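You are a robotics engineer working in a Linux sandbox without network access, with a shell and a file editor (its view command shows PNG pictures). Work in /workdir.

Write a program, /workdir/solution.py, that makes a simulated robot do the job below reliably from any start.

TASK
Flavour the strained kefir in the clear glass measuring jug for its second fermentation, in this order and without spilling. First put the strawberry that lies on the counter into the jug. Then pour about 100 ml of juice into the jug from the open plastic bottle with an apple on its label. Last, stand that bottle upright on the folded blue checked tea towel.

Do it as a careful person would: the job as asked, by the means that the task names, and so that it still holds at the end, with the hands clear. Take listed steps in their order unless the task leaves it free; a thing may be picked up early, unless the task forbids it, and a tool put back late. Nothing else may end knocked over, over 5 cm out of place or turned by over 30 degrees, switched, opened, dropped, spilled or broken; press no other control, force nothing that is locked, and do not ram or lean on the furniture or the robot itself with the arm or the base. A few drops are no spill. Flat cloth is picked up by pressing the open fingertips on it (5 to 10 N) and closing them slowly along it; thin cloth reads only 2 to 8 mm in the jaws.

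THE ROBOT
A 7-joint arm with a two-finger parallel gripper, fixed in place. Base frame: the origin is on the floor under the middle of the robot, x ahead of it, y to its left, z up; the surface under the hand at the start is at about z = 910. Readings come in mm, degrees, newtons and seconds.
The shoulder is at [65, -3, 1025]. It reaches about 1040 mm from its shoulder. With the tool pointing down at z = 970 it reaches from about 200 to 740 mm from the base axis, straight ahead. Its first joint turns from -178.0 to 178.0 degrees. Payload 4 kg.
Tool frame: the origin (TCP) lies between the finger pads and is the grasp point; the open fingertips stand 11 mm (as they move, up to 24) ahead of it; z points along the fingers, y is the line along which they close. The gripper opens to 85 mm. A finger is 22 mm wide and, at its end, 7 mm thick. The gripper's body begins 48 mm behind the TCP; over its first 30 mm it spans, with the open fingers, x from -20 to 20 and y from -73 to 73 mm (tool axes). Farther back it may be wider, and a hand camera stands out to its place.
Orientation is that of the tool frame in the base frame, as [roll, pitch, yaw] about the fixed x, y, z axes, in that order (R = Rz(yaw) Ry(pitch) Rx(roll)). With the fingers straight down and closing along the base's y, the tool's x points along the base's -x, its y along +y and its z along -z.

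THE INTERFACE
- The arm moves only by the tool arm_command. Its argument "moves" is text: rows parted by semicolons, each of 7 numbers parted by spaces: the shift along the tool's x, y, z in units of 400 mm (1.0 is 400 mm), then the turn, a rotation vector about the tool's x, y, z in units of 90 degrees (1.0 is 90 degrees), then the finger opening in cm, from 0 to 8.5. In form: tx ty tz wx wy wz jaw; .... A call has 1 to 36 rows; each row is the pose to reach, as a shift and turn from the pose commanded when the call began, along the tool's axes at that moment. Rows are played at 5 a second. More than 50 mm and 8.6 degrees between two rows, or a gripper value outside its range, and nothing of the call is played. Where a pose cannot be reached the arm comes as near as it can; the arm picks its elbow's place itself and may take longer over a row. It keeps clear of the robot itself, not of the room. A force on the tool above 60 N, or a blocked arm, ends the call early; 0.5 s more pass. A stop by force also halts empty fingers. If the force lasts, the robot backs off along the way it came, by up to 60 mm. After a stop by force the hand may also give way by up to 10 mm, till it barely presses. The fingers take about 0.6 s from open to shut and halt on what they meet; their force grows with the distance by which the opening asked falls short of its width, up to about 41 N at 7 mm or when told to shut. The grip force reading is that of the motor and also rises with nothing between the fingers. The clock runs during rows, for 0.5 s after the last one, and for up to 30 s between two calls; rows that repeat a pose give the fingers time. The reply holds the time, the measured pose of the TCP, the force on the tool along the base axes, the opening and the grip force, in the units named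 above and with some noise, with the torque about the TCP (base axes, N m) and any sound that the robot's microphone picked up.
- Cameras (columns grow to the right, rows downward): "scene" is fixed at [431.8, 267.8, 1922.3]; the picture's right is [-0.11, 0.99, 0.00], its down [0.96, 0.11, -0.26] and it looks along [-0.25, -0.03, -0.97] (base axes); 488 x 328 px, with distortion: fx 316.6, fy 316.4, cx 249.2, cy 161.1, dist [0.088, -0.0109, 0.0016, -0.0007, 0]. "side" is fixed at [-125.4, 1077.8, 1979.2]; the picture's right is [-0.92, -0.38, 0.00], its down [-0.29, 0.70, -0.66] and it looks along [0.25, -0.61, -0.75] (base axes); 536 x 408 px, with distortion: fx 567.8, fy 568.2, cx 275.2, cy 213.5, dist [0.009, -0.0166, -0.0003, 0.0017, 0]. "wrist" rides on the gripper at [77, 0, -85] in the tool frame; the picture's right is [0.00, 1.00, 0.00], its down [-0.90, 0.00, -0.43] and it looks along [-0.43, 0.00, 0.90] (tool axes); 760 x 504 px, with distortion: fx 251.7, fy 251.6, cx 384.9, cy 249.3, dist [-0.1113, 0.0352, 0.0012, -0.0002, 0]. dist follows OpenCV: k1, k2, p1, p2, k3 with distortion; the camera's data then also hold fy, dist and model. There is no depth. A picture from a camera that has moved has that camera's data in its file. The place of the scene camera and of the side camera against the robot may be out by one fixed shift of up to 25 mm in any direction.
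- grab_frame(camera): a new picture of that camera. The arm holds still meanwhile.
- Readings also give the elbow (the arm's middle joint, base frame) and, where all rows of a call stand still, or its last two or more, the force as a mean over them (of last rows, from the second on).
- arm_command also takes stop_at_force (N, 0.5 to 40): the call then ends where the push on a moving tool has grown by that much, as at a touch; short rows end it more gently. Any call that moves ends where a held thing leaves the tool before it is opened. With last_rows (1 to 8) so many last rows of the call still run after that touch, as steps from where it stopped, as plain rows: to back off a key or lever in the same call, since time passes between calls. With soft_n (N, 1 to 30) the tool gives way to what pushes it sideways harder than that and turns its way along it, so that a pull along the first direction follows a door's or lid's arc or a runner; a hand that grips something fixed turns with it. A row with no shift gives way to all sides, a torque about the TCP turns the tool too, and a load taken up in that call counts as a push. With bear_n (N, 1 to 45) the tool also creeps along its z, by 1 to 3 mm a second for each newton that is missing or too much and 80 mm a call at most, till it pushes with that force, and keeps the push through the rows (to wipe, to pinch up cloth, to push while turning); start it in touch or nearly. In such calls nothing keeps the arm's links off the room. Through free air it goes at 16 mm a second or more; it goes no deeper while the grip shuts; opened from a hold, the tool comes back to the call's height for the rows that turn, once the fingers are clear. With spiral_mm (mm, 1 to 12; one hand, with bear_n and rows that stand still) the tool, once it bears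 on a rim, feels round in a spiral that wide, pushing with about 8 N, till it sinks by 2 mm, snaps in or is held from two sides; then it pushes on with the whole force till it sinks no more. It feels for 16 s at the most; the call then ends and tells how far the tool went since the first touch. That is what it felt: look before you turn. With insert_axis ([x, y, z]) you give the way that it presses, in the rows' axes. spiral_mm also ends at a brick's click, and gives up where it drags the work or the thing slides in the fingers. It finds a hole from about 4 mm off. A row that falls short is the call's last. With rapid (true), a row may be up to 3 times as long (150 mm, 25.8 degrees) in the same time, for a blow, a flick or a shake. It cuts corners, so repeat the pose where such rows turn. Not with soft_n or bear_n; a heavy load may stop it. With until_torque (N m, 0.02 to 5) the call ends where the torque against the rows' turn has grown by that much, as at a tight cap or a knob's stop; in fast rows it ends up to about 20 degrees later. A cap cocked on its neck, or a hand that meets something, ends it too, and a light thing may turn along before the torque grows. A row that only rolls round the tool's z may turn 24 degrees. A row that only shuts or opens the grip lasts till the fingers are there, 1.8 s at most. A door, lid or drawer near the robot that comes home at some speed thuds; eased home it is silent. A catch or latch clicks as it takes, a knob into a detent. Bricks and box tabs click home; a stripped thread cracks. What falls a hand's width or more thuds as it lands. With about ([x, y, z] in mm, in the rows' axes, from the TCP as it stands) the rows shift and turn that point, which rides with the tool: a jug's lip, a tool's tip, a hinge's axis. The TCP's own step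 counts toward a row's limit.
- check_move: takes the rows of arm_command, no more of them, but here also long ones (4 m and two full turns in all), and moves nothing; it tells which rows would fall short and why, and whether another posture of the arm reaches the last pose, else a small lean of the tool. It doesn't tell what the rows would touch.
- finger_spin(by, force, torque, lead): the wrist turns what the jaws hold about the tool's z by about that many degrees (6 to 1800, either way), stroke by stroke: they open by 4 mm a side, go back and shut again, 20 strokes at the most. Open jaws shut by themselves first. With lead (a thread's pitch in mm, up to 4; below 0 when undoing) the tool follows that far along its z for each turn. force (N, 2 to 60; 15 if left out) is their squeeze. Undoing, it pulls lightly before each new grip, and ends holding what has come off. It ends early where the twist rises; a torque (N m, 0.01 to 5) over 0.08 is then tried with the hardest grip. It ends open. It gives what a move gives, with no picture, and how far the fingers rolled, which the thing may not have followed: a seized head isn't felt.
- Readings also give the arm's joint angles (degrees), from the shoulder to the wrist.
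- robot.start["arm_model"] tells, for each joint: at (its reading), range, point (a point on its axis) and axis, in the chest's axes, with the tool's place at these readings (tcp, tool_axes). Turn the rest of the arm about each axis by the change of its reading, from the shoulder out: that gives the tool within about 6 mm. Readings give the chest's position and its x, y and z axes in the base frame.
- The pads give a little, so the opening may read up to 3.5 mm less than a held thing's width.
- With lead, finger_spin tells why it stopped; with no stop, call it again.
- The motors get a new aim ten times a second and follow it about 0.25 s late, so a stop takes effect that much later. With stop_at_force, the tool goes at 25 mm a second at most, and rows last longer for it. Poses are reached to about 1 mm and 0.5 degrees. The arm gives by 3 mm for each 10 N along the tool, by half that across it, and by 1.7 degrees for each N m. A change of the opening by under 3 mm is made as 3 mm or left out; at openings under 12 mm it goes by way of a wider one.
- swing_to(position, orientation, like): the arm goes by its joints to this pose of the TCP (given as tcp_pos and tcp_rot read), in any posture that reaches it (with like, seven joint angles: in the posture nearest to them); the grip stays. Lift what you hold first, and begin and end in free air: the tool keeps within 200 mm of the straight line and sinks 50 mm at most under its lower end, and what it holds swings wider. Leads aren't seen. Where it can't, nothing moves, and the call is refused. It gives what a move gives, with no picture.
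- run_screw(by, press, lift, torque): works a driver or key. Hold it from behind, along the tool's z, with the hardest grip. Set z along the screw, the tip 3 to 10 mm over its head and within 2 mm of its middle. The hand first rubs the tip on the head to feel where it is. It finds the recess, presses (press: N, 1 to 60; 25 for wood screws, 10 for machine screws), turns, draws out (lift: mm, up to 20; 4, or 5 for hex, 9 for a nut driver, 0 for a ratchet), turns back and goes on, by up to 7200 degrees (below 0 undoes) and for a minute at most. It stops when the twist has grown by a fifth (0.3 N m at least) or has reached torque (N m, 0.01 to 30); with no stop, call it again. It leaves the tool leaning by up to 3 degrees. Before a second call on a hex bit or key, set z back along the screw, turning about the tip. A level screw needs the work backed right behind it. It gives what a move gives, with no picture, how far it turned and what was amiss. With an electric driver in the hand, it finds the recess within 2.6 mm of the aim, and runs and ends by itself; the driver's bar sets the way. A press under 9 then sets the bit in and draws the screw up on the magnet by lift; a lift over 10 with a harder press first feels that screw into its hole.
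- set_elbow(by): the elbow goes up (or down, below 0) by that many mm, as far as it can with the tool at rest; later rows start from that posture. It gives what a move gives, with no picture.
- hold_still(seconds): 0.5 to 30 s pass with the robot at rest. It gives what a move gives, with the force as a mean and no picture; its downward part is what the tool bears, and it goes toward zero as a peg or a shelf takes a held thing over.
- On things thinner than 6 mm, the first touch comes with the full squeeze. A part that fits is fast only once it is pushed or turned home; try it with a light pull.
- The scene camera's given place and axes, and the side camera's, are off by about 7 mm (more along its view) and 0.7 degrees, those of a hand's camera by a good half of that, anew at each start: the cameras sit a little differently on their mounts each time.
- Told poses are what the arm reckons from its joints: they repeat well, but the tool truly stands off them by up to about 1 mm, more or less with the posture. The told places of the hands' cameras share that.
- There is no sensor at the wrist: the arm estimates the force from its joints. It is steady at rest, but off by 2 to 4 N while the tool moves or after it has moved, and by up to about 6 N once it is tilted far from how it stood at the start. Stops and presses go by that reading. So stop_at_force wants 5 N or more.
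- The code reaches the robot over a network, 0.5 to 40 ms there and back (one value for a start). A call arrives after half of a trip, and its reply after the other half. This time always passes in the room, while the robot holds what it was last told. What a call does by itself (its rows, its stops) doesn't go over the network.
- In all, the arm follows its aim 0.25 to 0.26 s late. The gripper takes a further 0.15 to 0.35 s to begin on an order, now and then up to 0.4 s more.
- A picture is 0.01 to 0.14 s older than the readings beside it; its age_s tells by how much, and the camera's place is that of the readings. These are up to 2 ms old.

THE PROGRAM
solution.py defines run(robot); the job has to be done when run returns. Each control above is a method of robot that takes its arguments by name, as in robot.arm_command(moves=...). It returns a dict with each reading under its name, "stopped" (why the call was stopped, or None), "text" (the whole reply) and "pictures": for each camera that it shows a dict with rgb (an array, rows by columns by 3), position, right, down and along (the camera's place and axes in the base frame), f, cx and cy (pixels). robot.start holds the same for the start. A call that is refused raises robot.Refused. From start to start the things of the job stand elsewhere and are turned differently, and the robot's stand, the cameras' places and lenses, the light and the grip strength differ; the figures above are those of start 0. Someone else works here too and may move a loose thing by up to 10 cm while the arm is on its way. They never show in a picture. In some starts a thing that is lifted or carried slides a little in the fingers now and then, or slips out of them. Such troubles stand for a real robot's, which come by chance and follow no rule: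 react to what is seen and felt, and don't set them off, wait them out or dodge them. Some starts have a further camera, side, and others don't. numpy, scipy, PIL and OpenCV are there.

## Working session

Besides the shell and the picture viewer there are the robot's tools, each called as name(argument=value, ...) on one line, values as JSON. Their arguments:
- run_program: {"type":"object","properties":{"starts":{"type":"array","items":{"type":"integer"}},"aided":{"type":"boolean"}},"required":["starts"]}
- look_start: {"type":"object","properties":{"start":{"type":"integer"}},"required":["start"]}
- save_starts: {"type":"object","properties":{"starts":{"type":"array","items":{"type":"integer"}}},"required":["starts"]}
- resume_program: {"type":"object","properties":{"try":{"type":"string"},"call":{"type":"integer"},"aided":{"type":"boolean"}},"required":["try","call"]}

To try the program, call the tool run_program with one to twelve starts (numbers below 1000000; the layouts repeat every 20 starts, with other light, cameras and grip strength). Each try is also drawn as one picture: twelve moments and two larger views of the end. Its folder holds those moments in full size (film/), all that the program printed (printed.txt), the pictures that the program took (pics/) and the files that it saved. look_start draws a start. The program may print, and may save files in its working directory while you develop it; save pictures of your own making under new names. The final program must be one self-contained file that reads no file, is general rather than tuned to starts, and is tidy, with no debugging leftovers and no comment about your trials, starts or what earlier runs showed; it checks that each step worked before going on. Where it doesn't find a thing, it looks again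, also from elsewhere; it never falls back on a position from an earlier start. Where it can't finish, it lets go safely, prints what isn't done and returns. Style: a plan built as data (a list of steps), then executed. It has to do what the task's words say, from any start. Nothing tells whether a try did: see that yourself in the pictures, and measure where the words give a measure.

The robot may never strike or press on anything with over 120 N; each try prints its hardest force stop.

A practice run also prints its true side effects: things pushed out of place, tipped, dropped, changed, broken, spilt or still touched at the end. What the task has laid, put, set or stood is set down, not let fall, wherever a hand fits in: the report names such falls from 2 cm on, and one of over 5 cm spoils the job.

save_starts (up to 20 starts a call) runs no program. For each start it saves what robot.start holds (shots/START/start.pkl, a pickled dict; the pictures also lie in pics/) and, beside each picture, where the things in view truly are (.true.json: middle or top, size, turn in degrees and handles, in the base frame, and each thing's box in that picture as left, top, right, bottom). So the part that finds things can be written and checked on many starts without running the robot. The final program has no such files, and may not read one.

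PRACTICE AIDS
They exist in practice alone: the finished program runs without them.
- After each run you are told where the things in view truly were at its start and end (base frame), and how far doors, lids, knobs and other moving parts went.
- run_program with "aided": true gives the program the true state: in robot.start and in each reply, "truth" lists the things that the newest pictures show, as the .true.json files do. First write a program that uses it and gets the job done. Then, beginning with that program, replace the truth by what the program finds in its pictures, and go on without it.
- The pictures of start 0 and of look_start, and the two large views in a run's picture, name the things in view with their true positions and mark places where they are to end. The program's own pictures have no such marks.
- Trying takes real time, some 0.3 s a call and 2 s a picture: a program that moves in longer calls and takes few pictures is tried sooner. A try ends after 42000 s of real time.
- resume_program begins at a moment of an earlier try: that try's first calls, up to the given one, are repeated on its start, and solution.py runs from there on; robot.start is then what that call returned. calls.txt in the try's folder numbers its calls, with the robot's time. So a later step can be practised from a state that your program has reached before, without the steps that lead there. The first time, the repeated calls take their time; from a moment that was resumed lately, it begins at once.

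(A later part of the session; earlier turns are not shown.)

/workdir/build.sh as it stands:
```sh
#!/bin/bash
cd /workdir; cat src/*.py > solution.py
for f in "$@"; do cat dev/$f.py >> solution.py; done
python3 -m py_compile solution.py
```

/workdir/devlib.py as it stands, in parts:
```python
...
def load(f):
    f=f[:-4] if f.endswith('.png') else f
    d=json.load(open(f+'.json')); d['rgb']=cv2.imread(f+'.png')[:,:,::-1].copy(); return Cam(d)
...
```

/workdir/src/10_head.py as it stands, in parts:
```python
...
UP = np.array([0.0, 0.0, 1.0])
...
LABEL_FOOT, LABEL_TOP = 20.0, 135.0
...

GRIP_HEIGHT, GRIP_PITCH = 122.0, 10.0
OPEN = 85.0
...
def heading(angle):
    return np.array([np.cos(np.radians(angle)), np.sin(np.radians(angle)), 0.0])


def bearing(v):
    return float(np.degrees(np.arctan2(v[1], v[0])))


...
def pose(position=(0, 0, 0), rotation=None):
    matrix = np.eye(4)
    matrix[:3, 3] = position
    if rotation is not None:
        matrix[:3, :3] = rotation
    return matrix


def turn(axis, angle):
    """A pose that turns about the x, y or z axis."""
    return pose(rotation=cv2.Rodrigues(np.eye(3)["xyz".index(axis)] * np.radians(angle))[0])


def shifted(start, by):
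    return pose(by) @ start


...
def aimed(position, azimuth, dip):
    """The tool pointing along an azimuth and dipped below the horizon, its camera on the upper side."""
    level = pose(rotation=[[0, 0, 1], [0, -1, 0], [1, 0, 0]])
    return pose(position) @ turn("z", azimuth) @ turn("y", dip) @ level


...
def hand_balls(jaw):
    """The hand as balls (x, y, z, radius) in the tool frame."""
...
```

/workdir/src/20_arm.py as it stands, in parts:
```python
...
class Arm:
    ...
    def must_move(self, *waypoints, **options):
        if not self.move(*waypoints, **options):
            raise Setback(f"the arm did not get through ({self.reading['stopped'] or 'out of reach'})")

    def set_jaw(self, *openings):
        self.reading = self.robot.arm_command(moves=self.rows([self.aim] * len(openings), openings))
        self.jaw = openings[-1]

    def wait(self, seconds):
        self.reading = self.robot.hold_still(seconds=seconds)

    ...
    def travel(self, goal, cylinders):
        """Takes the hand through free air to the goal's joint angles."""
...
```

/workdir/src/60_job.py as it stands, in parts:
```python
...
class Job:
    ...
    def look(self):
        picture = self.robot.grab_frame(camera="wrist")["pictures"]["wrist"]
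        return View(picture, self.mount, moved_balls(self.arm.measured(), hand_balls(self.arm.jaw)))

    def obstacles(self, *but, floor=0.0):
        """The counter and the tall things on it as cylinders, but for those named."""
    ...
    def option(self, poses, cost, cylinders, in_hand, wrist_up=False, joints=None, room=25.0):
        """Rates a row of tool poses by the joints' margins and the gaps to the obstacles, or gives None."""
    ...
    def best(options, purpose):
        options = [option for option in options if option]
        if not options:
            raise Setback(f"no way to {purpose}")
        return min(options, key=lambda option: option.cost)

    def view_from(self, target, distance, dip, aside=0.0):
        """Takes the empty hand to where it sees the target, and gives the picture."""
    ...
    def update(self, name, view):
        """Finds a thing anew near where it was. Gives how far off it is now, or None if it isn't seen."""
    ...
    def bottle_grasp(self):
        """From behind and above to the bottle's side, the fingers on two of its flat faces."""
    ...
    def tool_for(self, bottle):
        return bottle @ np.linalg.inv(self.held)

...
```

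```bash
cd /workdir; cat src/20_arm.py src/30_view.py
```

```text
# ---------------------------------------------------------------- the arm

class Kinematics:
    """The arm's joints, from the model that the robot gives at the start."""

    def __init__(self, start):
        model = start["arm_model"]
        chest = pose(start["chest position"], np.transpose(start["chest axes"]))
        self.rest = np.array(model["at"], float)
        self.low, self.high = np.array(model["range"], float).T
        self.points = carry(chest, model["point"])
        self.axes = unit(np.array(model["axis"]) @ chest[:3, :3].T)
        self.tool = chest @ pose(model["tcp"], Rotation.from_matrix(np.transpose(model["tool_axes"])).as_matrix())
        self.base = self.points[0] * [1, 1, 0]

    def forward(self, joints):
        """The tool's pose, and each joint's place and axis."""
        rotation, shift, points, axes = np.eye(3), np.zeros(3), [], []
        for point, axis, angle in zip(self.points, self.axes, np.radians(joints - self.rest)):
            points.append(rotation @ point + shift)
            axes.append(rotation @ axis)
            rotation = rotation @ cv2.Rodrigues(axis * angle)[0]
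            shift = points[-1] - rotation @ point
        return pose(shift, rotation) @ self.tool, np.array(points), np.array(axes)

    def inverse(self, goal, joints):
        """Joint angles near the given ones that reach a pose, whatever their limits, or None."""
        joints, ease = np.array(joints, float), np.array([1, 1, 0.3, 1, 1, 1, 1])
        for _ in range(30):
            tool, points, axes = self.forward(joints)
            spin = cv2.Rodrigues(goal[:3, :3] @ tool[:3, :3].T)[0].ravel()
            error = np.concatenate([goal[:3, 3] - tool[:3, 3], 300 * spin])
            size = np.linalg.norm(error)
            if size < 0.5:
                return joints
            jacobian = np.vstack([np.cross(axes, tool[:3, 3] - points).T, 300 * axes.T]) * ease
            change = jacobian.T @ np.linalg.solve(jacobian @ jacobian.T + 100 * np.eye(6), error * min(1, 200 / size))
            joints += np.degrees(change * ease)
        return None

    def margin(self, joints):
        """How far the joints stay from their limits, and the elbow from being straight."""
        joints = np.atleast_2d(joints)
        return float(min((joints - self.low).min(), (self.high - joints).min(), (joints[:, 3].min() - 12) / 2))

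    def posture(self, goal, wrist_up=False):
        """Joint angles for a pose with the elbow up and the wrist bent down or up, or None."""
        wrist = goal[:3, 3] - 310 * goal[:3, 2] - self.base
        seed = np.array([bearing(wrist), 25, 0, 100 if wrist_up else 75, 0, 0, 0], float)
        forearm = self.forward(seed)[0]
        first, bend, last = Rotation.from_matrix(forearm[:3, :3].T @ goal[:3, :3]).as_euler("ZYZ", degrees=True)
        seed[4:] = (180 - first, bend, 180 - last)
        joints = self.inverse(goal, seed)
        if joints is None:
            return None
        if (joints[5] < 0) != wrist_up:
            joints[4:] = (joints[4] + 180, -joints[5], joints[6] + 180)
        return self.inverse(goal, wrap(joints))

    def follow(self, poses, joints):
        """The joint angles along a row of poses, or None where one is out of reach."""
        track = []
        for goal in poses:
            joints = self.inverse(goal, joints)
            if joints is None or self.margin(joints) < 0:
                return None
            track.append(joints)
        return np.array(track)

    def balls(self, joints, in_hand):
        """The arm from the elbow on, with the balls that ride on the tool."""
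        tool, points, _ = self.forward(joints)
        forearm = np.linspace(points[3], points[5], 7)
        return np.vstack([np.column_stack([forearm, np.full(7, 54.0)]), moved_balls(tool, in_hand)])


class Arm:
    """Moves the robot and keeps its newest readings."""

    def __init__(self, robot):
        self.robot = robot
        self.model = Kinematics(robot.start)
        self.reading = robot.start
        self.aim = self.measured()
        self.jaw = OPEN

    def measured(self):
        rotation = Rotation.from_euler("xyz", self.reading["tcp_rot"], degrees=True)
        return pose(self.reading["tcp_pos"], rotation.as_matrix())

    @property
    def joints(self):
        return np.array(self.reading["joint angles"], float)

    def rows(self, poses, jaws):
        lines = []
        for goal, jaw in zip(poses, jaws):
            step = np.linalg.inv(self.aim) @ goal
            spin = Rotation.from_matrix(step[:3, :3]).as_rotvec(degrees=True)
            lines.append(" ".join(f"{v:.5f}" for v in (*step[:3, 3] / 400, *spin / 90, jaw / 10)))
        return "; ".join(lines)

    def play(self, poses, **options):
        """Goes through the poses. Returns whether the last one was reached."""
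        for first in range(0, len(poses), 36):
            part = poses[first:first + 36]
            self.reading = self.robot.arm_command(moves=self.rows(part, [self.jaw] * len(part)), **options)
            if self.reading["stopped"] or "out of reach" in self.reading["text"]:
                self.aim = self.measured()
                return False
            self.aim = part[-1]
        return True

    def move(self, *waypoints, step=40.0, angle=7.0, **options):
        """Goes straight from waypoint to waypoint. Returns whether the last one was reached."""
        return self.play(through(self.aim, waypoints, step, angle), **options)

    def must_move(self, *waypoints, **options):
        if not self.move(*waypoints, **options):
            raise Setback(f"the arm did not get through ({self.reading['stopped'] or 'out of reach'})")

    def set_jaw(self, *openings):
        self.reading = self.robot.arm_command(moves=self.rows([self.aim] * len(openings), openings))
        self.jaw = openings[-1]

    def wait(self, seconds):
        self.reading = self.robot.hold_still(seconds=seconds)

    def swing(self, joints):
        """Goes to the joint angles in stretches so short that the way is the straight one in joint space."""
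        start = self.joints
        count = int(np.ceil(np.abs(joints - start).max() / 50))
        for like in np.linspace(start, joints, count + 1)[1:]:
            goal = self.model.forward(like)[0]
            angles = Rotation.from_matrix(goal[:3, :3]).as_euler("xyz", degrees=True)
            self.reading = self.robot.swing_to(position=goal[:3, 3].tolist(), orientation=angles.tolist(),
                                               like=like.tolist())
            if self.reading["stopped"]:
                self.aim = self.measured()
                raise Setback(f"the arm was stopped ({self.reading['stopped']})")
            self.aim = goal

    def gap(self, track, in_hand, cylinders):
        """The least gap to the cylinders along a row of joint angles."""
        return min(gap_to(self.model.balls(joints, in_hand), cylinders) for joints in track)

    def routes(self, goal, cylinders, wanted=35.0):
        """Ways in joint space to the goal that keep clear: direct, or leaning back from the shoulder."""
        start, in_hand = self.joints, hand_balls(self.jaw)
        wanted = min(wanted, self.gap([start, goal], in_hand, cylinders) - 6)
        lean = np.eye(7)[1]
        for first, last in sorted(itertools.product((0, 12, 25, 40), repeat=2), key=sum):
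            stops = [start, start - first * lean, goal - last * lean, goal]
            track = [joints for a, b in zip(stops, stops[1:])
                     for joints in np.linspace(a, b, 2 + int(np.abs(a - b).max() / 3))]
            if self.gap(track, in_hand, cylinders) >= wanted:
                yield [b for a, b in zip(stops, stops[1:]) if np.abs(a - b).max() > 0.2]

    def travel(self, goal, cylinders):
        """Takes the hand through free air to the goal's joint angles."""
        for _ in range(3):
            for route in self.routes(goal, cylinders):
                before = self.joints
                try:
                    for joints in route:
                        self.swing(joints)
                    return
                except self.robot.Refused:
                    if np.abs(self.joints - before).max() > 1:
                        break
        raise Setback("no free way for the arm")


# ---------------------------------------------------------------- pictures

class View:
    """One picture with its camera. Balls (in the base frame) mark what hides part of it."""

    def __init__(self, picture, mount=np.eye(4), balls=None):
        self.rgb = np.asarray(picture["rgb"])
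        axes = Rotation.from_matrix(np.transpose([picture["right"], picture["down"], picture["along"]]))
        self.told = pose(picture["position"], axes.as_matrix())
        self.mount = mount
        self.lens = np.array([[picture["f"], 0, picture["cx"]], [0, picture.get("fy", picture["f"]), picture["cy"]],
                              [0, 0, 1.0]])
        self.distortion = np.array(picture.get("dist", np.zeros(5)), float)
        self.free = np.ones(self.rgb.shape[:2], np.uint8)
        if balls is not None:
            self.hide(balls)

    @property
    def frame(self):
        return self.told @ self.mount

    @property
    def place(self):
        return self.frame[:3, 3]

    def hide(self, balls):
        height, width = self.free.shape
        pixels = np.stack(np.meshgrid(np.arange(2, width, 4), np.arange(2, height, 4)), -1)
        offsets = balls[:, :3] - self.place
        distance = np.linalg.norm(offsets, axis=1)
        sine = (balls[:, 3] + 3) / distance
        ahead = (sine < 1) & (offsets @ self.frame[:3, 2] > 20)
        cosine = self.rays(pixels) @ unit(offsets[ahead]).T
        free = (cosine < np.sqrt(1 - sine[ahead] ** 2)).all(axis=1).reshape(pixels.shape[:2])
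        self.free = cv2.resize(free.astype(np.uint8), (width, height), interpolation=cv2.INTER_NEAREST)

    def project(self, points):
        local = carry(np.linalg.inv(self.frame), points)
        depth = np.maximum(local[..., 2], 1e-3)
        x, y = np.clip(local[..., 0] / depth, -2.5, 2.5), np.clip(local[..., 1] / depth, -2.5, 2.5)
        k1, k2, p1, p2, k3 = self.distortion
        r2 = x * x + y * y
        bend = np.maximum(1 + r2 * (k1 + r2 * (k2 + r2 * k3)), 0.6)
        u = x * bend + 2 * p1 * x * y + p2 * (r2 + 2 * x * x)
        v = y * bend + p1 * (r2 + 2 * y * y) + 2 * p2 * x * y
        return np.stack([u, v], -1) * self.lens.diagonal()[:2] + self.lens[:2, 2]

    def straightened(self, pixels):
        """The pixels' rays in the camera's own axes."""
        flat = cv2.undistortPointsIter(np.asarray(pixels, float).reshape(-1, 1, 2), self.lens, self.distortion,
                                       None, None, (cv2.TERM_CRITERIA_COUNT, 20, 0)).reshape(-1, 2)
        return unit(np.column_stack([flat, np.ones(len(flat))]))

    def rays(self, pixels):
        return self.straightened(pixels) @ self.frame[:3, :3].T

    def on_level(self, pixels, height):
        """Where the pixels' rays meet a level plane."""
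        rays = self.rays(pixels)
        return self.place + rays * ((height - self.place[2]) / np.minimum(rays[:, 2], -1e-3))[:, None]

    def sample(self, image, points):
        """An image's values at the points (rows by columns by 3), and which of them are in sight."""
        pixels = self.project(points).astype(np.float32)
        seen = cv2.remap(self.free, pixels, None, cv2.INTER_NEAREST) > 0
        return cv2.remap(image, pixels, None, cv2.INTER_LINEAR, borderMode=cv2.BORDER_REPLICATE), seen


def level_grid(middle, half, step, height):
    """A square of points on a level plane: columns along x, rows along y."""
    steps = np.arange(-half, half + step / 2, step)
    x, y = np.meshgrid(middle[0] + steps, middle[1] + steps)
    return np.stack([x, y, np.full_like(x, height)], -1)
```

```bash
cd /workdir; cat src/50_gauge.py src/60_job.py
```

```text
# ---------------------------------------------------------------- measuring the juice

class Gauge:
    """Adds up the juice that leaves the bottle, from the weight it loses while the arm stands still.

    Each move shifts the force reading, so the flow across a move is taken from the flows before and after it.
    """

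    ML_PER_NEWTON = 1000 / 9.81 / 1.04

    def __init__(self):
        self.stretches = []

    def moved(self):
        self.stretches.append([])

    def add(self, clock, force):
        stretch = self.stretches[-1]
        if stretch and np.hypot(*(np.array(force[:2]) - stretch[-1][2:])) > 0.05:
            self.stretches[-1] = stretch = stretch if len(stretch) > 2 else []
            if stretch:
                self.moved()
        self.stretches[-1].append(np.array([clock, force[2] * self.ML_PER_NEWTON, *force[:2]]))

    @staticmethod
    def slope(samples):
        return max(0.0, np.polyfit([s[0] for s in samples], [s[1] for s in samples], 1)[0])

    @property
    def volume(self):
        total, before = 0.0, None
        for stretch in (s for s in self.stretches if len(s) > 1):
            flow = self.slope(stretch[:3])
            if before:
                total += (stretch[0][0] - before[-1][0]) * (0.35 * self.slope(before[-3:]) + 0.7 * flow)
            total += stretch[-1][1] - stretch[0][1]
            before = stretch
            if total < 4 and flow < 1.0:
                total = 0.0
        return total

    @property
    def flow(self):
        return self.slope(self.stretches[-1][-3:])

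    def final(self):
        return self.volume + 0.8 * self.flow

    def enough(self, wanted):
        return len(self.stretches[-1]) > 2 and self.final() + 0.5 * self.flow >= wanted

    def sluggish(self, wanted):
        return len(self.stretches[-1]) > 2 and self.flow < min(4.0, 1.0 + (wanted - self.volume) / 12)


# ---------------------------------------------------------------- the job

Thing = namedtuple("Thing", "place yaw")
Option = namedtuple("Option", "cost joints poses")

CAMERA = pose((77, 0, -85)) @ turn("y", -25.5) @ turn("z", 90)


def looking_at(target, distance, azimuth, dip):
    """The tool's pose that shows the target a little above the picture's middle, clear of the fingers."""
    sight = turn("z", azimuth) @ turn("y", dip) @ [1, 0, 0, 0]
    facing = aimed((0, 0, 0), azimuth, dip - 17)
    return shifted(facing, target - distance * sight[:3] - (facing @ CAMERA)[:3, 3])


def shortfall(value, wanted):
    return max(0.0, wanted - value)


class Job:
    """What is known of the things, and the steps that deal with them."""

    def __init__(self, robot):
        self.robot = robot
        self.arm = Arm(robot)
        self.model = self.arm.model
        self.mount = np.eye(4)
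        self.counter = NOMINAL_COUNTER
        self.things = {}
        self.held = None
        self.poured = 0.0

    # ---- looking

    def in_hand(self, jaw=None):
        """The hand, and the bottle if it is held, as balls in the tool frame."""
        balls = hand_balls(self.arm.jaw if jaw is None else jaw)
        return balls if self.held is None else np.vstack([balls, moved_balls(self.held, bottle_balls())])

    def look(self):
        picture = self.robot.grab_frame(camera="wrist")["pictures"]["wrist"]
        return View(picture, self.mount, moved_balls(self.arm.measured(), hand_balls(self.arm.jaw)))

    def obstacles(self, *but, floor=0.0):
        """The counter and the tall things on it as cylinders, but for those named."""
        cylinders = [(0, 0, 5000, self.counter + floor)] if "counter" not in but else []
        for name, outline in (("jug", JUG_OUTLINE), ("bottle", BOTTLE_OUTLINE)):
            if name in self.things and name not in but:
                x, y, z = self.things[name].place
                cylinders += [(x, y, radius, z + height) for radius, height in outline]
        return cylinders

    def outward(self, place):
        return bearing(place - self.model.base)

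    def option(self, poses, cost, cylinders, in_hand, wrist_up=False, joints=None, room=25.0):
        """Rates a row of tool poses by the joints' margins and the gaps to the obstacles, or gives None."""
        gap = min(gap_to(moved_balls(p, in_hand), cylinders) for p in poses)
        if gap < 2:
            return None
        first = self.model.posture(poses[0], wrist_up) if joints is None else joints
        track = None if first is None else self.model.follow(poses, first)
        if track is None:
            return None
        gap, margin = self.arm.gap(track, in_hand, cylinders), self.model.margin(track)
        if gap < 2 or margin < 3:
            return None
        effort = np.abs(track[0] - self.arm.joints).max() / 30
        return Option(cost + effort + 2 * shortfall(gap, room) + 2 * shortfall(margin, 18), track[0], poses)

    @staticmethod
    def best(options, purpose):
        options = [option for option in options if option]
        if not options:
            raise Setback(f"no way to {purpose}")
        return min(options, key=lambda option: option.cost)

    def view_from(self, target, distance, dip, aside=0.0):
        """Takes the empty hand to where it sees the target, and gives the picture."""
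        cylinders = self.obstacles()
        choice = self.best(
            (self.option([looking_at(target, distance + further, self.outward(target) + aside + off, dip - flatter)],
                         abs(off) / 3 + flatter + further / 5, cylinders, self.in_hand(), room=60)
             for off in (0, -25, 25, -50, 50) for flatter in (0, 15) for further in (0, 60, 120)), "look")
        self.arm.travel(choice.joints, cylinders)
        return self.look()

    def survey(self):
        """Looks over the counter from high up, works out how the hand's camera sits, and finds the things."""
        start = self.robot.start
        views = [View(start["pictures"]["wrist"], balls=moved_balls(self.arm.measured(), hand_balls(OPEN)))]
        above = self.obstacles(floor=BOTTLE_HEIGHT + 20)
        azimuths = np.array([-40, -10, 20, 50, 80])
        for azimuth in azimuths if self.outward(self.arm.aim[:3, 3]) < 20 else azimuths[::-1]:
            spot = self.model.base + 500 * heading(azimuth) + self.counter * UP
            self.arm.travel(self.model.posture(looking_at(spot, 500, azimuth, 80)), above)
            views.append(self.look())
        self.mount, self.counter = calibrate(views, self.counter)
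        for view in views:
            view.mount = self.mount
        for name, find in FINDERS.items():
            self.things[name] = find(views, self.counter)

    def update(self, name, view):
        """Finds a thing anew near where it was. Gives how far off it is now, or None if it isn't seen."""
        before = self.things[name]
        found = FINDERS[name]([view], self.counter, before.place)
        if found is None:
            return None
        self.things[name] = found
        return apart(found.place, before.place)

    # ---- the strawberry

    def berry_grasp(self):
        """From a hover down onto the strawberry, the fingers across its widest part where there is room."""
        berry = self.things["strawberry"]
        widest = berry.place + BERRY_MIDDLE * UP + 4 * heading(berry.yaw)
        cylinders, balls = self.obstacles("counter"), hand_balls(56)
        options = []
        for twist, flip, lean, tilt in itertools.product((0, -20, 20, -45, 45, 90), (0, 180),
                                                         (0, 12, -12, 24, -24, 36), (0, -8, 8)):
            grasp = aimed(widest, berry.yaw + twist + flip, 90 - lean) @ turn("x", tilt) @ pose((0, 0, -12))
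            hover = shifted(grasp @ pose((0, 0, -50)), 50 * UP)
            poses = [hover, grasp @ pose((0, 0, -50)), grasp]
            options.append(self.option(poses, min(abs(twist), 45) * 0.6 + abs(lean) * 0.4 + abs(tilt), cylinders, balls))
        return self.best(options, "reach the strawberry")

    def pick_berry(self):
        self.arm.set_jaw(56)
        self.update("strawberry", self.view_from(self.things["strawberry"].place, 260, 80))
        choice = self.berry_grasp()
        self.arm.travel(choice.joints, self.obstacles())
        for goal in choice.poses:
            self.arm.must_move(goal, step=20)
            self.update("strawberry", self.look())
        for width in np.arange(39, 20, -1.5):
            self.arm.set_jaw(width + 3.5, width)
            if self.arm.reading["grip_force"] > 2.2:
                break
        self.arm.must_move(*choice.poses[-2::-1], step=20)
        self.look()

    def berry_release(self):
        """From a hover down into the jug, as deep as the knuckles allow."""
        rim = self.things["jug"].place + JUG_HEIGHT * UP
        options = []
        for yaw, lean in itertools.product(range(0, 360, 20), (0, 8, 16, 24, -8, -16)):
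            release = aimed(rim, yaw, 90 - lean) @ pose((0, 0, 27))
            poses = [shifted(release, height * UP) for height in (105, 50, 0)]
            options.append(self.option(poses, abs(lean), self.obstacles("jug"), self.in_hand()))
        return self.best(options, "reach into the jug")

    def drop_berry(self):
        choice = self.berry_release()
        self.arm.travel(choice.joints, self.obstacles())
        self.update("jug", self.look())
        choice = self.berry_release()
        self.arm.must_move(*choice.poses[:2], step=20)
        self.look()
        self.arm.must_move(choice.poses[2], step=8)
        self.arm.set_jaw(self.arm.jaw + 7)
        self.arm.wait(0.5)
        self.arm.must_move(choice.poses[0], step=15)
        self.look()
        self.arm.set_jaw(OPEN)
        self.update("jug", self.view_from(self.things["jug"].place + KEFIR_HEIGHT * UP, 260, 80))

    # ---- the bottle

    def bottle_grasp(self):
        """From behind and above to the bottle's side, the fingers on two of its flat faces."""
        bottle = self.things["bottle"]
        options = []
        for face in range(4):
            azimuth = bottle.yaw + 90 * face
            grasp = aimed(bottle.place + GRIP_HEIGHT * UP, azimuth, GRIP_PITCH)
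            for back, rise in ((95, 10), (80, 10), (80, 60)):
                before = shifted(grasp, rise * UP - back * heading(azimuth))
                poses = [shifted(before, 70 * UP), before, shifted(grasp, -45 * heading(azimuth)), grasp,
                         shifted(grasp, 125 * UP)]
                options.append(self.option(poses, (95 - back + rise) / 10, self.obstacles("bottle"),
                                           hand_balls(OPEN), wrist_up=True))
        return self.best(options, "reach the bottle")

    def grasp_bottle(self):
        self.update("bottle", self.view_from(self.things["bottle"].place + LABEL_TOP * UP, 270, 50))
        choice = self.bottle_grasp()
        self.arm.travel(choice.joints, self.obstacles())
        for goal in choice.poses[:-1]:
            self.arm.must_move(goal, step=15)
            self.update("bottle", self.look())
        self.arm.set_jaw(74, 62)
        self.held = np.linalg.inv(aimed(GRIP_HEIGHT * UP, 0, GRIP_PITCH))
        del self.things["bottle"]
        self.look()
        self.arm.must_move(shifted(self.arm.aim, 15 * UP), step=5)
        self.arm.must_move(choice.poses[-1], step=15)
        self.arm.wait(1.0)
        self.look()

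    def tool_for(self, bottle):
        return bottle @ np.linalg.inv(self.held)

    def upright(self, place, azimuth):
        """The tool's pose that carries the bottle over a place, high enough to pass the jug."""
        return self.tool_for(pose((place[0], place[1], self.counter + JUG_HEIGHT + 29)) @ turn("z", azimuth))

    def way_to(self, goal):
        """Tool poses that carry the bottle round the robot, upright, and then into the goal."""
        ends = []
        for tool in (self.arm.aim, goal):
            foot = tool @ self.held
            middle = carry(foot, GRIP_HEIGHT * UP)
            azimuth = self.outward(middle)
            ends.append((apart(middle, self.model.base), azimuth, wrap(bearing(foot[:3, 0]) - azimuth)))
        stops = [self.upright(self.model.base + radius * heading(azimuth), azimuth + aside)
                 for radius, azimuth, aside in np.linspace(*ends, 7)]
        return [*stops, goal]

    def carry_option(self, poses, cost, cylinders):
        """Rates carrying the bottle to the first of the poses and on through the others."""
        way = self.way_to(poses[0])
        option = self.option([*way, *poses[1:]], cost, cylinders, self.in_hand(), joints=self.arm.joints, room=12)
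        return option and option._replace(poses=way)

    def peek(self, target):
        """Tips the held bottle a little, so that the camera sees past it to the target, and gives the picture."""
        options = []
        for aside, side in itertools.product((-80, -60, -40, -20, 20, 40, 60, 80), (-1, 1)):
            tool = self.tool_for(turn("z", self.outward(target) + aside) @ turn("y", 22) @ turn("x", -35 * side))
            camera = tool @ CAMERA
            sight = camera[:3, :3] @ unit([-0.68 * side, -0.1, 1])
            height = camera[2, 3] - moved_balls(tool, self.in_hand())[:, 2].min() + JUG_HEIGHT + 25
            distance = (self.counter + height - target[2]) / -sight[2]
            goal = shifted(tool, target - distance * sight - camera[:3, 3])
            options.append(self.carry_option([goal], abs(aside) / 20, self.obstacles()))
        self.arm.must_move(*self.best(options, "look past the bottle").poses, step=25, angle=5)
        return self.look()

    def pouring_pose(self, azimuth, side, tilt):
        """The bottle tilted with its lip over the jug, as low as jug and counter allow."""
        jug = self.things["jug"].place
        toward = heading(azimuth + 90 * side)
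        lip = pose(jug - toward * (15 + 2 * shortfall(tilt, 55))) @ turn("z", azimuth) @ turn("x", -side * tilt)
        tool = self.tool_for(lip @ pose((0, -side * MOUTH_RADIUS, -BOTTLE_HEIGHT)))
        x, y, z, size = moved_balls(tool, self.in_hand()).T
        lift = self.counter + 58 + size - z
        for radius, height in JUG_OUTLINE:
            outside = np.maximum(np.hypot(x - jug[0], y - jug[1]) - radius, 0)
            reach = size + 10
            above = np.where(outside < reach, np.sqrt(np.maximum(reach ** 2 - outside ** 2, 0)), -3 * (outside - reach))
            lift = np.maximum(lift, jug[2] + height + above - z)
        return shifted(tool, lift.max() * UP)

    def pouring_stance(self):
        """The azimuth of the hand and the side to tip to, with the way there."""
        jug = self.things["jug"].place
        options = {}
        for aside, side in itertools.product((-75, -60, -45, -30, -15, 15, 30, 45, 60, 75), (-1, 1)):
            azimuth = self.outward(jug) + aside
            poses = [self.pouring_pose(azimuth, side, tilt) for tilt in (30, 45, 60, 75, 92)]
            options[azimuth, side] = self.carry_option(poses, abs(aside) / 15, self.obstacles())
        choice = self.best(options.values(), "pour")
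        return next(stance for stance, option in options.items() if option is choice), choice.poses

    def pour(self):
        self.update("jug", self.peek(self.things["jug"].place + KEFIR_HEIGHT * UP))
        stance, way = self.pouring_stance()
        self.arm.must_move(*way, step=25, angle=5)
        self.arm.must_move(*(self.pouring_pose(*stance, tilt) for tilt in range(33, 61, 3)), step=20)
        self.look()
        self.meter(lambda tilt: self.pouring_pose(*stance, tilt), 64)
        self.arm.must_move(*(self.pouring_pose(*stance, tilt) for tilt in range(57, 29, -3)), step=20)
        self.arm.must_move(self.way_to(self.arm.aim)[0], step=20, angle=4)
        self.arm.wait(1.5)
        self.look()

    def meter(self, tilted, tilt):
        gauge = Gauge()
        while tilt < 95:
            self.arm.must_move(tilted(tilt))
            gauge.moved()
            while True:
                self.arm.wait(0.5)
                gauge.add(self.arm.reading["clock"], self.arm.reading["mean force"])
                if gauge.enough(JUICE_WANTED - self.poured) or gauge.sluggish(JUICE_WANTED - self.poured):
                    break
            if gauge.enough(JUICE_WANTED - self.poured):
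                break
            tilt += 2 if gauge.volume < 40 else 1
        self.arm.must_move(*(tilted(t) for t in np.linspace(tilt, 60, 6)[1:]))
        self.poured += gauge.final()

    def standing_way(self):
        towel = self.things["towel"].place
        options = {}
        for aside in (-85, -70, -55, -40, -25, 25, 40, 55, 70, 85):
            azimuth = self.outward(towel) + aside
            down = self.tool_for(pose(towel + TOWEL_HEIGHT * UP) @ turn("z", azimuth))
            away = shifted(down, 10 * UP - 85 * heading(azimuth))
            poses = [self.upright(towel, azimuth), down, away, shifted(away, 80 * UP)]
            options[azimuth] = self.carry_option(poses, abs(aside) / 15, self.obstacles(floor=-20))
        choice = self.best(options.values(), "reach the towel")
        return next(azimuth for azimuth, option in options.items() if option is choice), choice.poses

    def stand_bottle(self):
        self.update("towel", self.peek(self.things["towel"].place + TOWEL_HEIGHT * UP))
        azimuth, way = self.standing_way()
        self.arm.must_move(*way, step=25, angle=5)
        self.look()
        down = self.tool_for(pose(self.things["towel"].place + TOWEL_HEIGHT * UP) @ turn("z", azimuth))
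        self.arm.must_move(shifted(down, 20 * UP), step=15)
        self.arm.move(shifted(down, -15 * UP), step=2.5, stop_at_force=7)
        self.arm.wait(0.5)
        self.things["bottle"] = Thing((self.arm.aim @ self.held)[:3, 3], azimuth)
        self.arm.set_jaw(68, 74, OPEN)
        self.held = None
        self.arm.wait(0.5)
        away = shifted(self.arm.aim, 10 * UP - 85 * heading(azimuth))
        self.arm.must_move(away, step=12)
        self.arm.must_move(shifted(away, 80 * UP), step=20)
        self.look()
```

```bash
cd /workdir; cat dev/*.py fake.py devlib.py mm.py
```

```text
import json
LOG=[]; STATE={}
NAMES={'strawberry':'strawberry','jug':'glass measuring jug','bottle':'apple juice bottle','towel':'folded tea towel'}
def true_thing(name):
    t=STATE['truth'].get(NAMES[name])
    p=np.array(t['centre'],float); p[2]=910
    if name=='jug': p-=16*heading(t['yaw'])
    return Thing(p,t['yaw'])
FINDERS={n:(lambda views,counter,near=None,n=n: true_thing(n)) for n in NAMES}
def calibrate(views,counter): return np.eye(4),910.
def steps(job):
    for f in (job.survey,job.pick_berry,job.drop_berry,job.grasp_bottle,job.pour,job.stand_bottle):
        print('STEP',f.__name__); f()
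    print('POURED',job.poured)
def run(robot): steps(Job(robot))
import json,inspect,traceback
if 'STATE' not in globals(): STATE={}; LOG=[]
class Spy:
    def __init__(s,r):
        s._r=r; s.start=r.start; s.Refused=r.Refused; s.n=0; s.last=r.start; STATE['truth']={}; s.seen(r.start)
    def seen(s,rep):
        for t in rep.get('truth',[]) or []:
            o=STATE['truth'].get(t['name'])
            if o and t['name'] in('strawberry','glass measuring jug','apple juice bottle','folded tea towel') and np.linalg.norm(np.subtract(o['centre'],t['centre']))>2.5:
                print('   TRUTH',t['name'],t['centre'],t['yaw'],t['tilt'])
            STATE['truth'][t['name']]=t
    def __getattr__(s,name):
        f=getattr(s._r,name)
        def call(**kw):
            who=[x.function for x in inspect.stack()[1:7] if x.function not in('<lambda>','<genexpr>','call','run','steps','play','move','must_move','swing','look')][:3]
            try: rep=f(**kw)
            except s._r.Refused as e:
                print('REFUSED',name,who,e); raise
            s.n+=1; s.seen(rep)
            if name=='grab_frame':
                job=STATE.get('job')
                LOG.append(dict(n=s.n,cam=kw['camera'],who=who,tcp=s.last['tcp_pos'],rot=s.last['tcp_rot'],jaw=job and job.arm.jaw,held=None if job is None or job.held is None else job.held.tolist(),
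                    truth={k:v for k,v in STATE['truth'].items()},now=[t['name'] for t in rep.get('truth',[]) or []]))
                json.dump(LOG,open('log.json','w')); print(s.n,'PIC',len(LOG),kw['camera'],who)
            elif 'tcp_pos' in rep:
                s.last=rep
                extra=[l for l in rep['text'].split('\n') if not l.startswith(('chest','elbow','joint','tcp_','clock','wrist_force','mean force','moment','grip'))]
                print(s.n,name[:5],who,'t',rep['clock'],rep['tcp_pos'],'F',rep.get('mean force',rep['wrist_force']),'w',rep['gripper_width'],rep['grip_force'],'q',[round(v) for v in rep['joint angles']],*extra)
            return rep
        return call
_run=run; _init=Job.__init__
def _init2(self,robot): _init(self,robot); STATE['job']=self
Job.__init__=_init2
def run(robot):
    try: _run(Spy(robot))
    except Exception: print(traceback.format_exc())
    print('\n'*3+' '*3000)
"""kinematic stand-in for the robot, to try the planner offline"""
import pickle,json,sys,time,io,contextlib
src=''.join(open('/workdir/'+f).read() for f in ('src/10_head.py','src/20_arm.py','src/30_view.py','src/50_gauge.py','src/60_job.py','dev/aided.py'))
exec(src)
np.set_printoptions(precision=0,suppress=True,linewidth=200)
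View.hide=lambda s,b:None
class Fake:
    class Refused(Exception): pass
    def __init__(s,k):
        s.start=pickle.load(open(f'/workdir/shots/{k}/start.pkl','rb')); s.m=Kinematics(s.start); s.q=np.array(s.start['joint angles']); s.t=0; s.jaw=85; s.margin=99
        STATE['truth']={t['name']:t for t in json.load(open(f'/workdir/shots/{k}/pics/000_scene.true.json'))['things']}
    def rep(s,text=''):
        T=s.m.forward(s.q)[0]; s.margin=min(s.margin,s.m.margin(s.q))
        return {'stopped':None,'text':text,'clock':s.t,'tcp_pos':T[:3,3],'tcp_rot':Rotation.from_matrix(T[:3,:3]).as_euler('xyz',degrees=True),'joint angles':s.q,'grip_force':5*(s.jaw<33),'gripper_width':s.jaw,'mean force':[0,0,s.t*.08],'pictures':s.start['pictures']}
    def grab_frame(s,camera): return s.rep()
    def hold_still(s,seconds): s.t+=seconds+.5; return s.rep()
    def swing_to(s,position,orientation,like): s.t+=abs(s.q-like).max()/18+.5; s.q=np.array(like); return s.rep()
    def arm_command(s,moves,**kw):
        T=s.m.forward(s.q)[0]
        for r in moves.split(';'):
            v=np.array(r.split(),float); s.jaw=v[6]*10; s.t+=.2
            q=s.m.follow([T@pose(v[:3]*400,Rotation.from_rotvec(v[3:6]*90,degrees=True).as_matrix())],s.q)
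            if q is None: return s.rep('out of reach')
            s.q=q[0]; s.margin=min(s.margin,s.m.margin(s.q))
        s.t+=.5; return s.rep()
if __name__=='__main__':
    ob=Job.best
    for k in range(20):
        f=Fake(k); out=[]
        def best(o,p):
            o=list(o); c=ob(o,p); out.append('%s %.0f(%d)'%(p.split()[-1][:5],c.cost,sum(x is not None for x in o))); return c
        Job.best=staticmethod(best); t=time.time()
        try:
            with contextlib.redirect_stdout(io.StringIO()): run(f)
        except Setback as e: out.append('FAIL '+str(e))
        print(k,'t=%.0f cpu=%.1f m=%.0f'%(f.t,time.time()-t,f.margin),*out)
import json,glob,pickle
exec(open('/workdir/base.py').read()); exec(open('/workdir/cam.py').read())
np.set_printoptions(precision=1,suppress=True,linewidth=200)
def load(f):
    f=f[:-4] if f.endswith('.png') else f
    d=json.load(open(f+'.json')); d['rgb']=cv2.imread(f+'.png')[:,:,::-1].copy(); return Cam(d)
def vplane(c,o,u,xs,zs,k=4):
    X,Z=np.meshgrid(np.arange(xs[0],xs[1],1/k),np.arange(zs[1],zs[0],-1/k))
    P=np.array([o[0],o[1],910.])+X[...,None]*np.array([u[0],u[1],0])+Z[...,None]*np.array([0,0,1.])
    im=c.sample(P)[:,:,::-1].copy()
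    for z in range(int(np.ceil(zs[0]/10))*10,zs[1],10):
        y=int((zs[1]-z)*k); cv2.line(im,(0,y),(14,y),(0,0,255),1); cv2.putText(im,str(z),(16,y+4),0,0.4,(0,0,255),1)
        for x in range(int(np.ceil(xs[0]/10))*10,xs[1],10): cv2.circle(im,(int((x-xs[0])*k),y),1,(255,0,0) if x else (0,0,255),-1)
    return im
def hplane(c,o,z,half,k=3,yaw=0,grid=True):
    a=np.radians(yaw); u=np.array([np.cos(a),np.sin(a),0]); v=np.array([np.sin(a),-np.cos(a),0])
    X,Y=np.meshgrid(np.arange(-half,half,1/k),np.arange(-half,half,1/k))
    im=c.sample(np.array([o[0],o[1],z])+X[...,None]*u+Y[...,None]*v)[:,:,::-1].copy()
    if grid:
        for x in range(-half//10*10,half,10):
            for y in range(-half//10*10,half,10):
                if x==0 or y==0: cv2.circle(im,(int((x+half)*k),int((y+half)*k)),2 if (x+y)%50==0 else 1,(255,0,0),-1)
    return im
import sys,cv2
from mont import mont
# usage: mm.py out cols width files...
ims=[]
for f in sys.argv[4:]:
    i=cv2.imread(f); cv2.putText(i,f.split('/')[-1][:-4],(5,20),0,0.6,(0,0,255),2); ims.append(i)
cv2.imwrite(sys.argv[1],mont(ims,int(sys.argv[2]),int(sys.argv[3])))
```

View /workdir/start0/pics/000_scene.png

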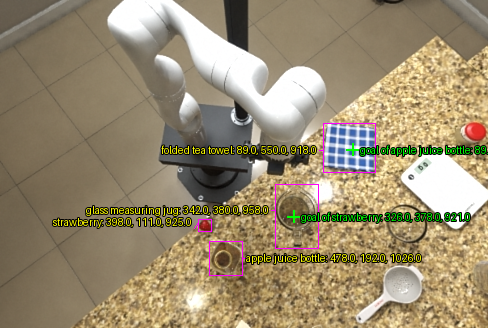

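```bash
cd /workdir; cat mont.py; python3 - <<'E'
import json,numpy as np
for k in range(20):
    T={t['name']:t for t in json.load(open(f'shots/{k}/pics/000_scene.true.json'))['things']}
    s=''
    for n in ('strawberry','glass measuring jug','apple juice bottle','folded tea towel'):
        t=T.get(n)
        if t: 
            c=np.array(t['centre']); s+=' %s(%4.0f,%4.0f y%4.0f)'%(n.split()[-1][:3],c[0],c[1],t['yaw'])
    oth=[(n,np.array(t['centre'])) for n,t in T.items() if n not in ('strawberry','glass measuring jug','apple juice bottle','folded tea towel')]
    d=[]
    for n in ('strawberry','glass measuring jug','apple juice bottle','folded tea towel'):
        c=np.array(T[n]['centre']); 
        if oth:
            o=min(oth,key=lambda o:np.hypot(*(o[1]-c)[:2])); d.append('%s %.0f'%(o[0][-10:],np.hypot(*(o[1]-c)[:2])))
    print(k,s,d)
print(T.keys())
E
```

```text
import pickle,cv2,numpy as np,sys
def mont(ims,cols,w):
    ims=[cv2.resize(i,(w,int(i.shape[0]*w/i.shape[1])),interpolation=cv2.INTER_AREA if w<i.shape[1] else cv2.INTER_CUBIC) for i in ims]
    h=max(i.shape[0] for i in ims)
    rows=(len(ims)+cols-1)//cols
    o=np.zeros((rows*h,cols*w,3),np.uint8)
    for k,i in enumerate(ims):
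        o[k//cols*h:k//cols*h+i.shape[0],k%cols*w:k%cols*w+w]=i
    return o
if __name__=='__main__':
  for c,w in (('scene',488),('wrist',640),('side',536)):
    for part in range(2):
        ims=[]
        for s in range(part*10,part*10+10):
            d=pickle.load(open(f'shots/{s}/start.pkl','rb'))
            i=d['pictures'][c]['rgb'][:,:,::-1].copy()
            cv2.putText(i,str(s),(5,25),0,0.9,(0,0,255),2)
            ims.append(i)
        cv2.imwrite(f'tmp/m_{c}{part}.png',mont(ims,3 if c=='wrist' else 4,w))
0  str( 398, 111 y-117) jug( 342, 380 y   7) bot( 478, 192 y  70) tow(  89, 550 y  -1) []
1  str( 600, 177 y  17) jug( 412, 259 y  77) bot( 604, -57 y   8) tow( 202, 540 y  85) []
2  str( 381,  -1 y 106) jug( 610, -92 y -66) bot( 513,-448 y  41) tow( 439, 194 y-116) []
3  str( 713, 109 y  33) jug( 375, 264 y 150) bot( 755, -11 y  52) tow( 132, 453 y  36) []
4  str( 541, -33 y-160) jug( 515, 359 y  80) bot( 610, 106 y -57) tow( 227, 393 y -35) []
5  str( 499,  21 y -76) jug( 489, 225 y-110) bot( 637, -45 y -77) tow( 250, 351 y -16) ['c strainer 572', 'c strainer 369', 'c strainer 646', 'glass bowl 295']
6  str( 432,  28 y-162) jug( 448, 227 y 130) bot( 525, -32 y 146) tow( 185, 465 y   6) []
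7  str( 466,  84 y  24) jug( 431, 422 y  56) bot( 590,   1 y -55) tow( 113, 515 y-131) []
8  str( 542,-451 y  67) jug( 519,-142 y  72) bot( 448,-430 y -77) tow( 404, 314 y-128) []
9  str( 716, 134 y-141) jug( 546, 322 y  15) bot( 646, 189 y  49) tow( 328, 419 y 108) []
10  str( 586,  95 y 165) jug( 568, 434 y 131) bot( 600, 215 y  67) tow( 203, 559 y -65) []
11  str( 599,-288 y -27) jug( 574, -76 y -83) bot( 506,-325 y 169) tow( 454, 331 y -89) []
12  str( 367, 237 y  76) jug( 413, 448 y-148) bot( 642, -35 y  21) tow( 159, 617 y-159) []
13  str( 606,  -8 y 120) jug( 314, 517 y 166) bot( 575, 185 y-115) tow(  94, 633 y 152) []
14  str( 567, 128 y -13) jug( 484, 314 y-163) bot( 730, 140 y -68) tow( 308, 487 y  14) []
15  str( 529, 238 y-125) jug( 429, 554 y 147) bot( 540,  92 y   4) tow( 351, 299 y 133) []
16  str( 316, 248 y-147) jug( 519, 298 y  44) bot( 561, 125 y -62) tow( 232, 359 y -32) []
17  str( 530,  77 y  61) jug( 413, 348 y  14) bot( 700,  96 y  74) tow( 237, 482 y -65) []
18  str( 701, 212 y 166) jug( 585, 367 y 142) bot( 735, -63 y 159) tow( 216, 485 y  80) []
19  str( 500, 226 y-108) jug( 394, 358 y 131) bot( 590,  41 y-107) tow( 195, 571 y  60) []
dict_keys(['strawberry', 'glass measuring jug', 'apple juice bottle', 'folded tea towel'])
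```

```bash
cd /workdir; python3 - <<'E'
import re
s=open('src/60_job.py').read()
a=s.index('    def bottle_grasp(self):'); b=s.index('    def tool_for(self, bottle):')
s=s[:a]+'''    def bottle_grasp(self):
        """From behind or above to the bottle's side, the fingers on two of its flat faces."""
        bottle = self.things["bottle"]
        options = []
        for face, pitch in itertools.product(range(4), (10, 18, 26)):
            azimuth = bottle.yaw + 90 * face
            grasp = pose(bottle.place) @ turn("z", azimuth) @ bottle_hold(pitch)
            for back, rise in ((95, 20), (65, 85), (30, 135)):
                way = rise * UP - back * heading(azimuth)
                poses = [shifted(grasp, way + max(20, 110 - rise) * UP), shifted(grasp, way), shifted(grasp, way / 2),
                         grasp, shifted(grasp, 125 * UP)]
                options.append(self.option(poses, rise / 20 + (pitch - 10) / 2, self.obstacles("bottle"),
                                           hand_balls(OPEN), wrist_up=True))
        return self.best(options, "reach the bottle")

    def grasp_bottle(self):
        self.update("bottle", self.view_from(self.things["bottle"].place + LABEL_TOP * UP, 270, 50))
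        choice = self.bottle_grasp()
        self.arm.travel(choice.joints, self.obstacles())
        for goal in choice.poses[:-1]:
            self.arm.must_move(goal, step=15)
            self.update("bottle", self.look())
        self.arm.set_jaw(74, 62)
        self.held = np.linalg.inv(self.arm.aim) @ pose(self.things["bottle"].place) @ turn("z", bearing(self.arm.aim[:3, 2]))
        del self.things["bottle"]
        self.look()
        self.arm.must_move(shifted(self.arm.aim, 15 * UP), step=5)
        self.arm.must_move(choice.poses[-1], step=15)
        self.arm.wait(1.0)
        self.look()

'''+s[b:]
s=s.replace('''def shortfall(''','''def bottle_hold(pitch):
    """The tool's pose in the bottle's frame, so far back that the palm stays clear of the bottle."""
    return aimed((0.6 * (8 - pitch), 0, GRIP_HEIGHT), 0, pitch)


def shortfall(''',1)
open('src/60_job.py','w').write(s)
s=open('src/10_head.py').read()
s=s.replace('GRIP_HEIGHT, GRIP_PITCH = 122.0, 10.0','GRIP_HEIGHT = 122.0')
open('src/10_head.py','w').write(s)
E
python3 fake.py; python3 -c "
import pickle;print(pickle.load(open('/workdir/shots/0/start.pkl','rb'))['arm_model']['range'])"
```

```text
0 t=146 cpu=2.1 m=16 look 4(28) straw 9(107) jug 2(101) jug 0(101) look 4(30) look 12(26) bottl 9(18) bottl 1(5) pour 8(10) bottl 1(8) towel 3(8)
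1 t=129 cpu=2.2 m=11 look 14(30) straw 1(122) jug 1(102) jug 0(102) look 1(30) look 10(27) bottl 24(14) bottl 6(6) pour 12(6) bottl 1(8) towel 3(8)
2 t=132 cpu=2.3 m=14 look 9(27) straw 3(200) jug 2(93) jug 0(93) look 2(30) look 1(27) bottl 9(8) bottl 1(11) pour 7(17) bottl 2(7) towel 7(3)
3 t=129 cpu=2.4 m=14 look 2(29) straw 23(66) jug 1(102) jug 0(102) look 1(30) look 1(27) bottl 4(18) bottl 2(8) pour 8(8) bottl 1(6) towel 4(3)
4 t=134 cpu=2.4 m=10 look 3(30) straw 1(163) jug 3(87) jug 2(87) look 2(30) look 7(27) bottl 16(16) bottl 1(12) pour 8(13) bottl 1(11) towel 5(4)
5 t=127 cpu=2.2 m=16 look 2(30) straw 3(163) jug 1(102) jug 0(102) look 3(30) look 4(27) bottl 15(17) bottl 1(14) pour 9(9) bottl 2(12) towel 11(3)
6 t=136 cpu=1.9 m=12 look 2(29) straw 17(66) jug 1(104) jug 0(104) look 2(30) look 12(26) bottl 10(17) bottl 2(5) pour 9(6) bottl 1(8) towel 4(3)
7 t=141 cpu=2.3 m=17 look 2(29) straw 1(168) jug 1(93) jug 0(93) look 2(30) look 12(27) bottl 6(18) bottl 1(8) pour 7(16) bottl 1(9) towel 3(6)
8 t=128 cpu=1.9 m=14 look 47(17) straw 57(6) jug 1(100) jug 0(100) look 2(30) look 4(27) bottl 5(18) bottl 1(8) pour 8(11) bottl 1(7) towel 4(3)
9 t=126 cpu=2.0 m=16 look 31(22) straw 78(6) jug 3(87) jug 2(87) look 2(30) look 1(27) bottl 4(12) bottl 1(10) pour 7(18) bottl 1(9) towel 4(2)
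10 t=133 cpu=2.8 m=14 look 2(30) straw 26(110) jug 25(18) jug 23(18) look 1(29) look 4(27) bottl 4(18) bottl 1(10) pour 6(16) bottl 1(11) towel 4(8)
11 t=130 cpu=2.2 m=14 look 32(21) straw 49(14) jug 1(98) jug 0(98) look 1(30) look 9(27) bottl 12(17) bottl 1(11) pour 8(14) bottl 1(10) towel 4(8)
12 t=133 cpu=2.4 m=10 look 3(29) straw 1(183) jug 9(84) jug 8(84) look 1(30) look 4(27) bottl 6(18) bottl 1(9) pour 6(18) bottl 1(13) towel 4(8)
13 t=133 cpu=2.3 m=14 look 1(29) straw 2(169) jug 8(84) jug 6(84) look 2(30) look 10(27) bottl 4(18) bottl 1(9) pour 6(18) bottl 1(12) towel 4(8)
14 t=136 cpu=2.4 m=18 look 2(30) straw 5(141) jug 1(90) jug 0(90) look 5(30) look 1(27) bottl 6(9) bottl 1(10) pour 7(13) bottl 1(9) towel 3(8)
15 t=145 cpu=2.7 m=5 look 11(23) straw 3(127) jug 23(19) jug 23(19) look 1(30) look 12(27) bottl 41(6) bottl 16(11) pour 6(15) bottl 1(12) towel 4(3)
16 t=135 cpu=2.2 m=8 look 4(28) straw 1(154) jug 1(94) jug 0(94) look 1(28) look 12(27) bottl 39(5) bottl 1(13) pour 8(18) bottl 1(15) towel 5(8)
17 t=132 cpu=2.3 m=5 look 2(30) straw 2(185) jug 1(99) jug 0(99) look 2(30) look 1(27) bottl 5(18) bottl 1(8) pour 8(11) bottl 1(8) towel 30(3)
18 t=126 cpu=2.8 m=13 look 10(30) straw 38(31) jug 18(34) jug 16(34) look 1(30) look 2(27) bottl 6(16) bottl 1(13) pour 6(18) bottl 1(9) towel 4(6)
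19 t=140 cpu=2.1 m=18 look 10(30) straw 33(50) jug 1(99) jug 0(99) look 4(30) look 12(27) bottl 14(16) bottl 1(12) pour 8(11) bottl 1(12) towel 4(8)
[[-175.0, 175.0], [-126.0, 126.0], [-175.0, 175.0], [2.0, 145.0], [-175.0, 175.0], [-117.0, 117.0], [-175.0, 175.0]]
```

```bash
cd /workdir; ./build.sh aided spy
```

```text
(no output)
```

run_program(starts=[0,8,16], aided=true)

```text
start 0: the program ran to its end; ended at 11 s after 12 calls; force stops 0; side effects: none; picture: runs/008_start0/film.png
truly, at the start (base frame, mm): strawberry middle [398.0, 111.0, 925.0], turned -117.0 degrees; glass measuring jug middle [342.0, 380.0, 958.0], turned 7.0 degrees; apple juice bottle middle [478.0, 192.0, 1026.0], turned 70.0 degrees; folded tea towel middle [89.0, 550.0, 918.0], turned -1.0 degrees
truly, at the end (base frame, mm): strawberry middle [398.0, 111.0, 925.0], turned -117.0 degrees; glass measuring jug middle [342.0, 380.0, 958.0], turned 7.0 degrees; apple juice bottle middle [478.0, 192.0, 1026.0], turned 70.0 degrees; folded tea towel middle [89.0, 550.0, 918.0], turned -1.0 degrees

start 8: the program ran to its end; ended at 18 s after 22 calls; force stops 0; side effects: none; picture: runs/008_start8/film.png
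truly, at the start (base frame, mm): strawberry middle [542.0, -451.0, 925.0], turned 67.0 degrees; glass measuring jug middle [519.0, -142.0, 958.0], turned 72.0 degrees; apple juice bottle middle [448.0, -430.0, 1026.0], turned -77.0 degrees; folded tea towel middle [404.0, 314.0, 918.0], turned -128.0 degrees
truly, at the end (base frame, mm): strawberry middle [542.0, -451.0, 925.0], turned 67.0 degrees; glass measuring jug middle [519.0, -142.0, 958.0], turned 72.0 degrees; apple juice bottle middle [448.0, -430.0, 1026.0], turned -77.0 degrees; folded tea towel middle [404.0, 314.0, 918.0], turned -128.0 degrees

start 16: the program ran to its end; ended at 11 s after 15 calls; force stops 0; side effects: none; picture: runs/008_start16/film.png
truly, at the start (base frame, mm): strawberry middle [316.0, 248.0, 925.0], turned -147.0 degrees; glass measuring jug middle [519.0, 298.0, 958.0], turned 44.0 degrees; apple juice bottle middle [561.0, 125.0, 1026.0], turned -62.0 degrees; folded tea towel middle [232.0, 359.0, 918.0], turned -32.0 degrees
truly, at the end (base frame, mm): strawberry middle [316.0, 248.0, 925.0], turned -147.0 degrees; glass measuring jug middle [519.0, 298.0, 958.0], turned 44.0 degrees; apple juice bottle middle [561.0, 125.0, 1026.0], turned -62.0 degrees; folded tea towel middle [232.0, 359.0, 918.0], turned -32.0 degrees
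```

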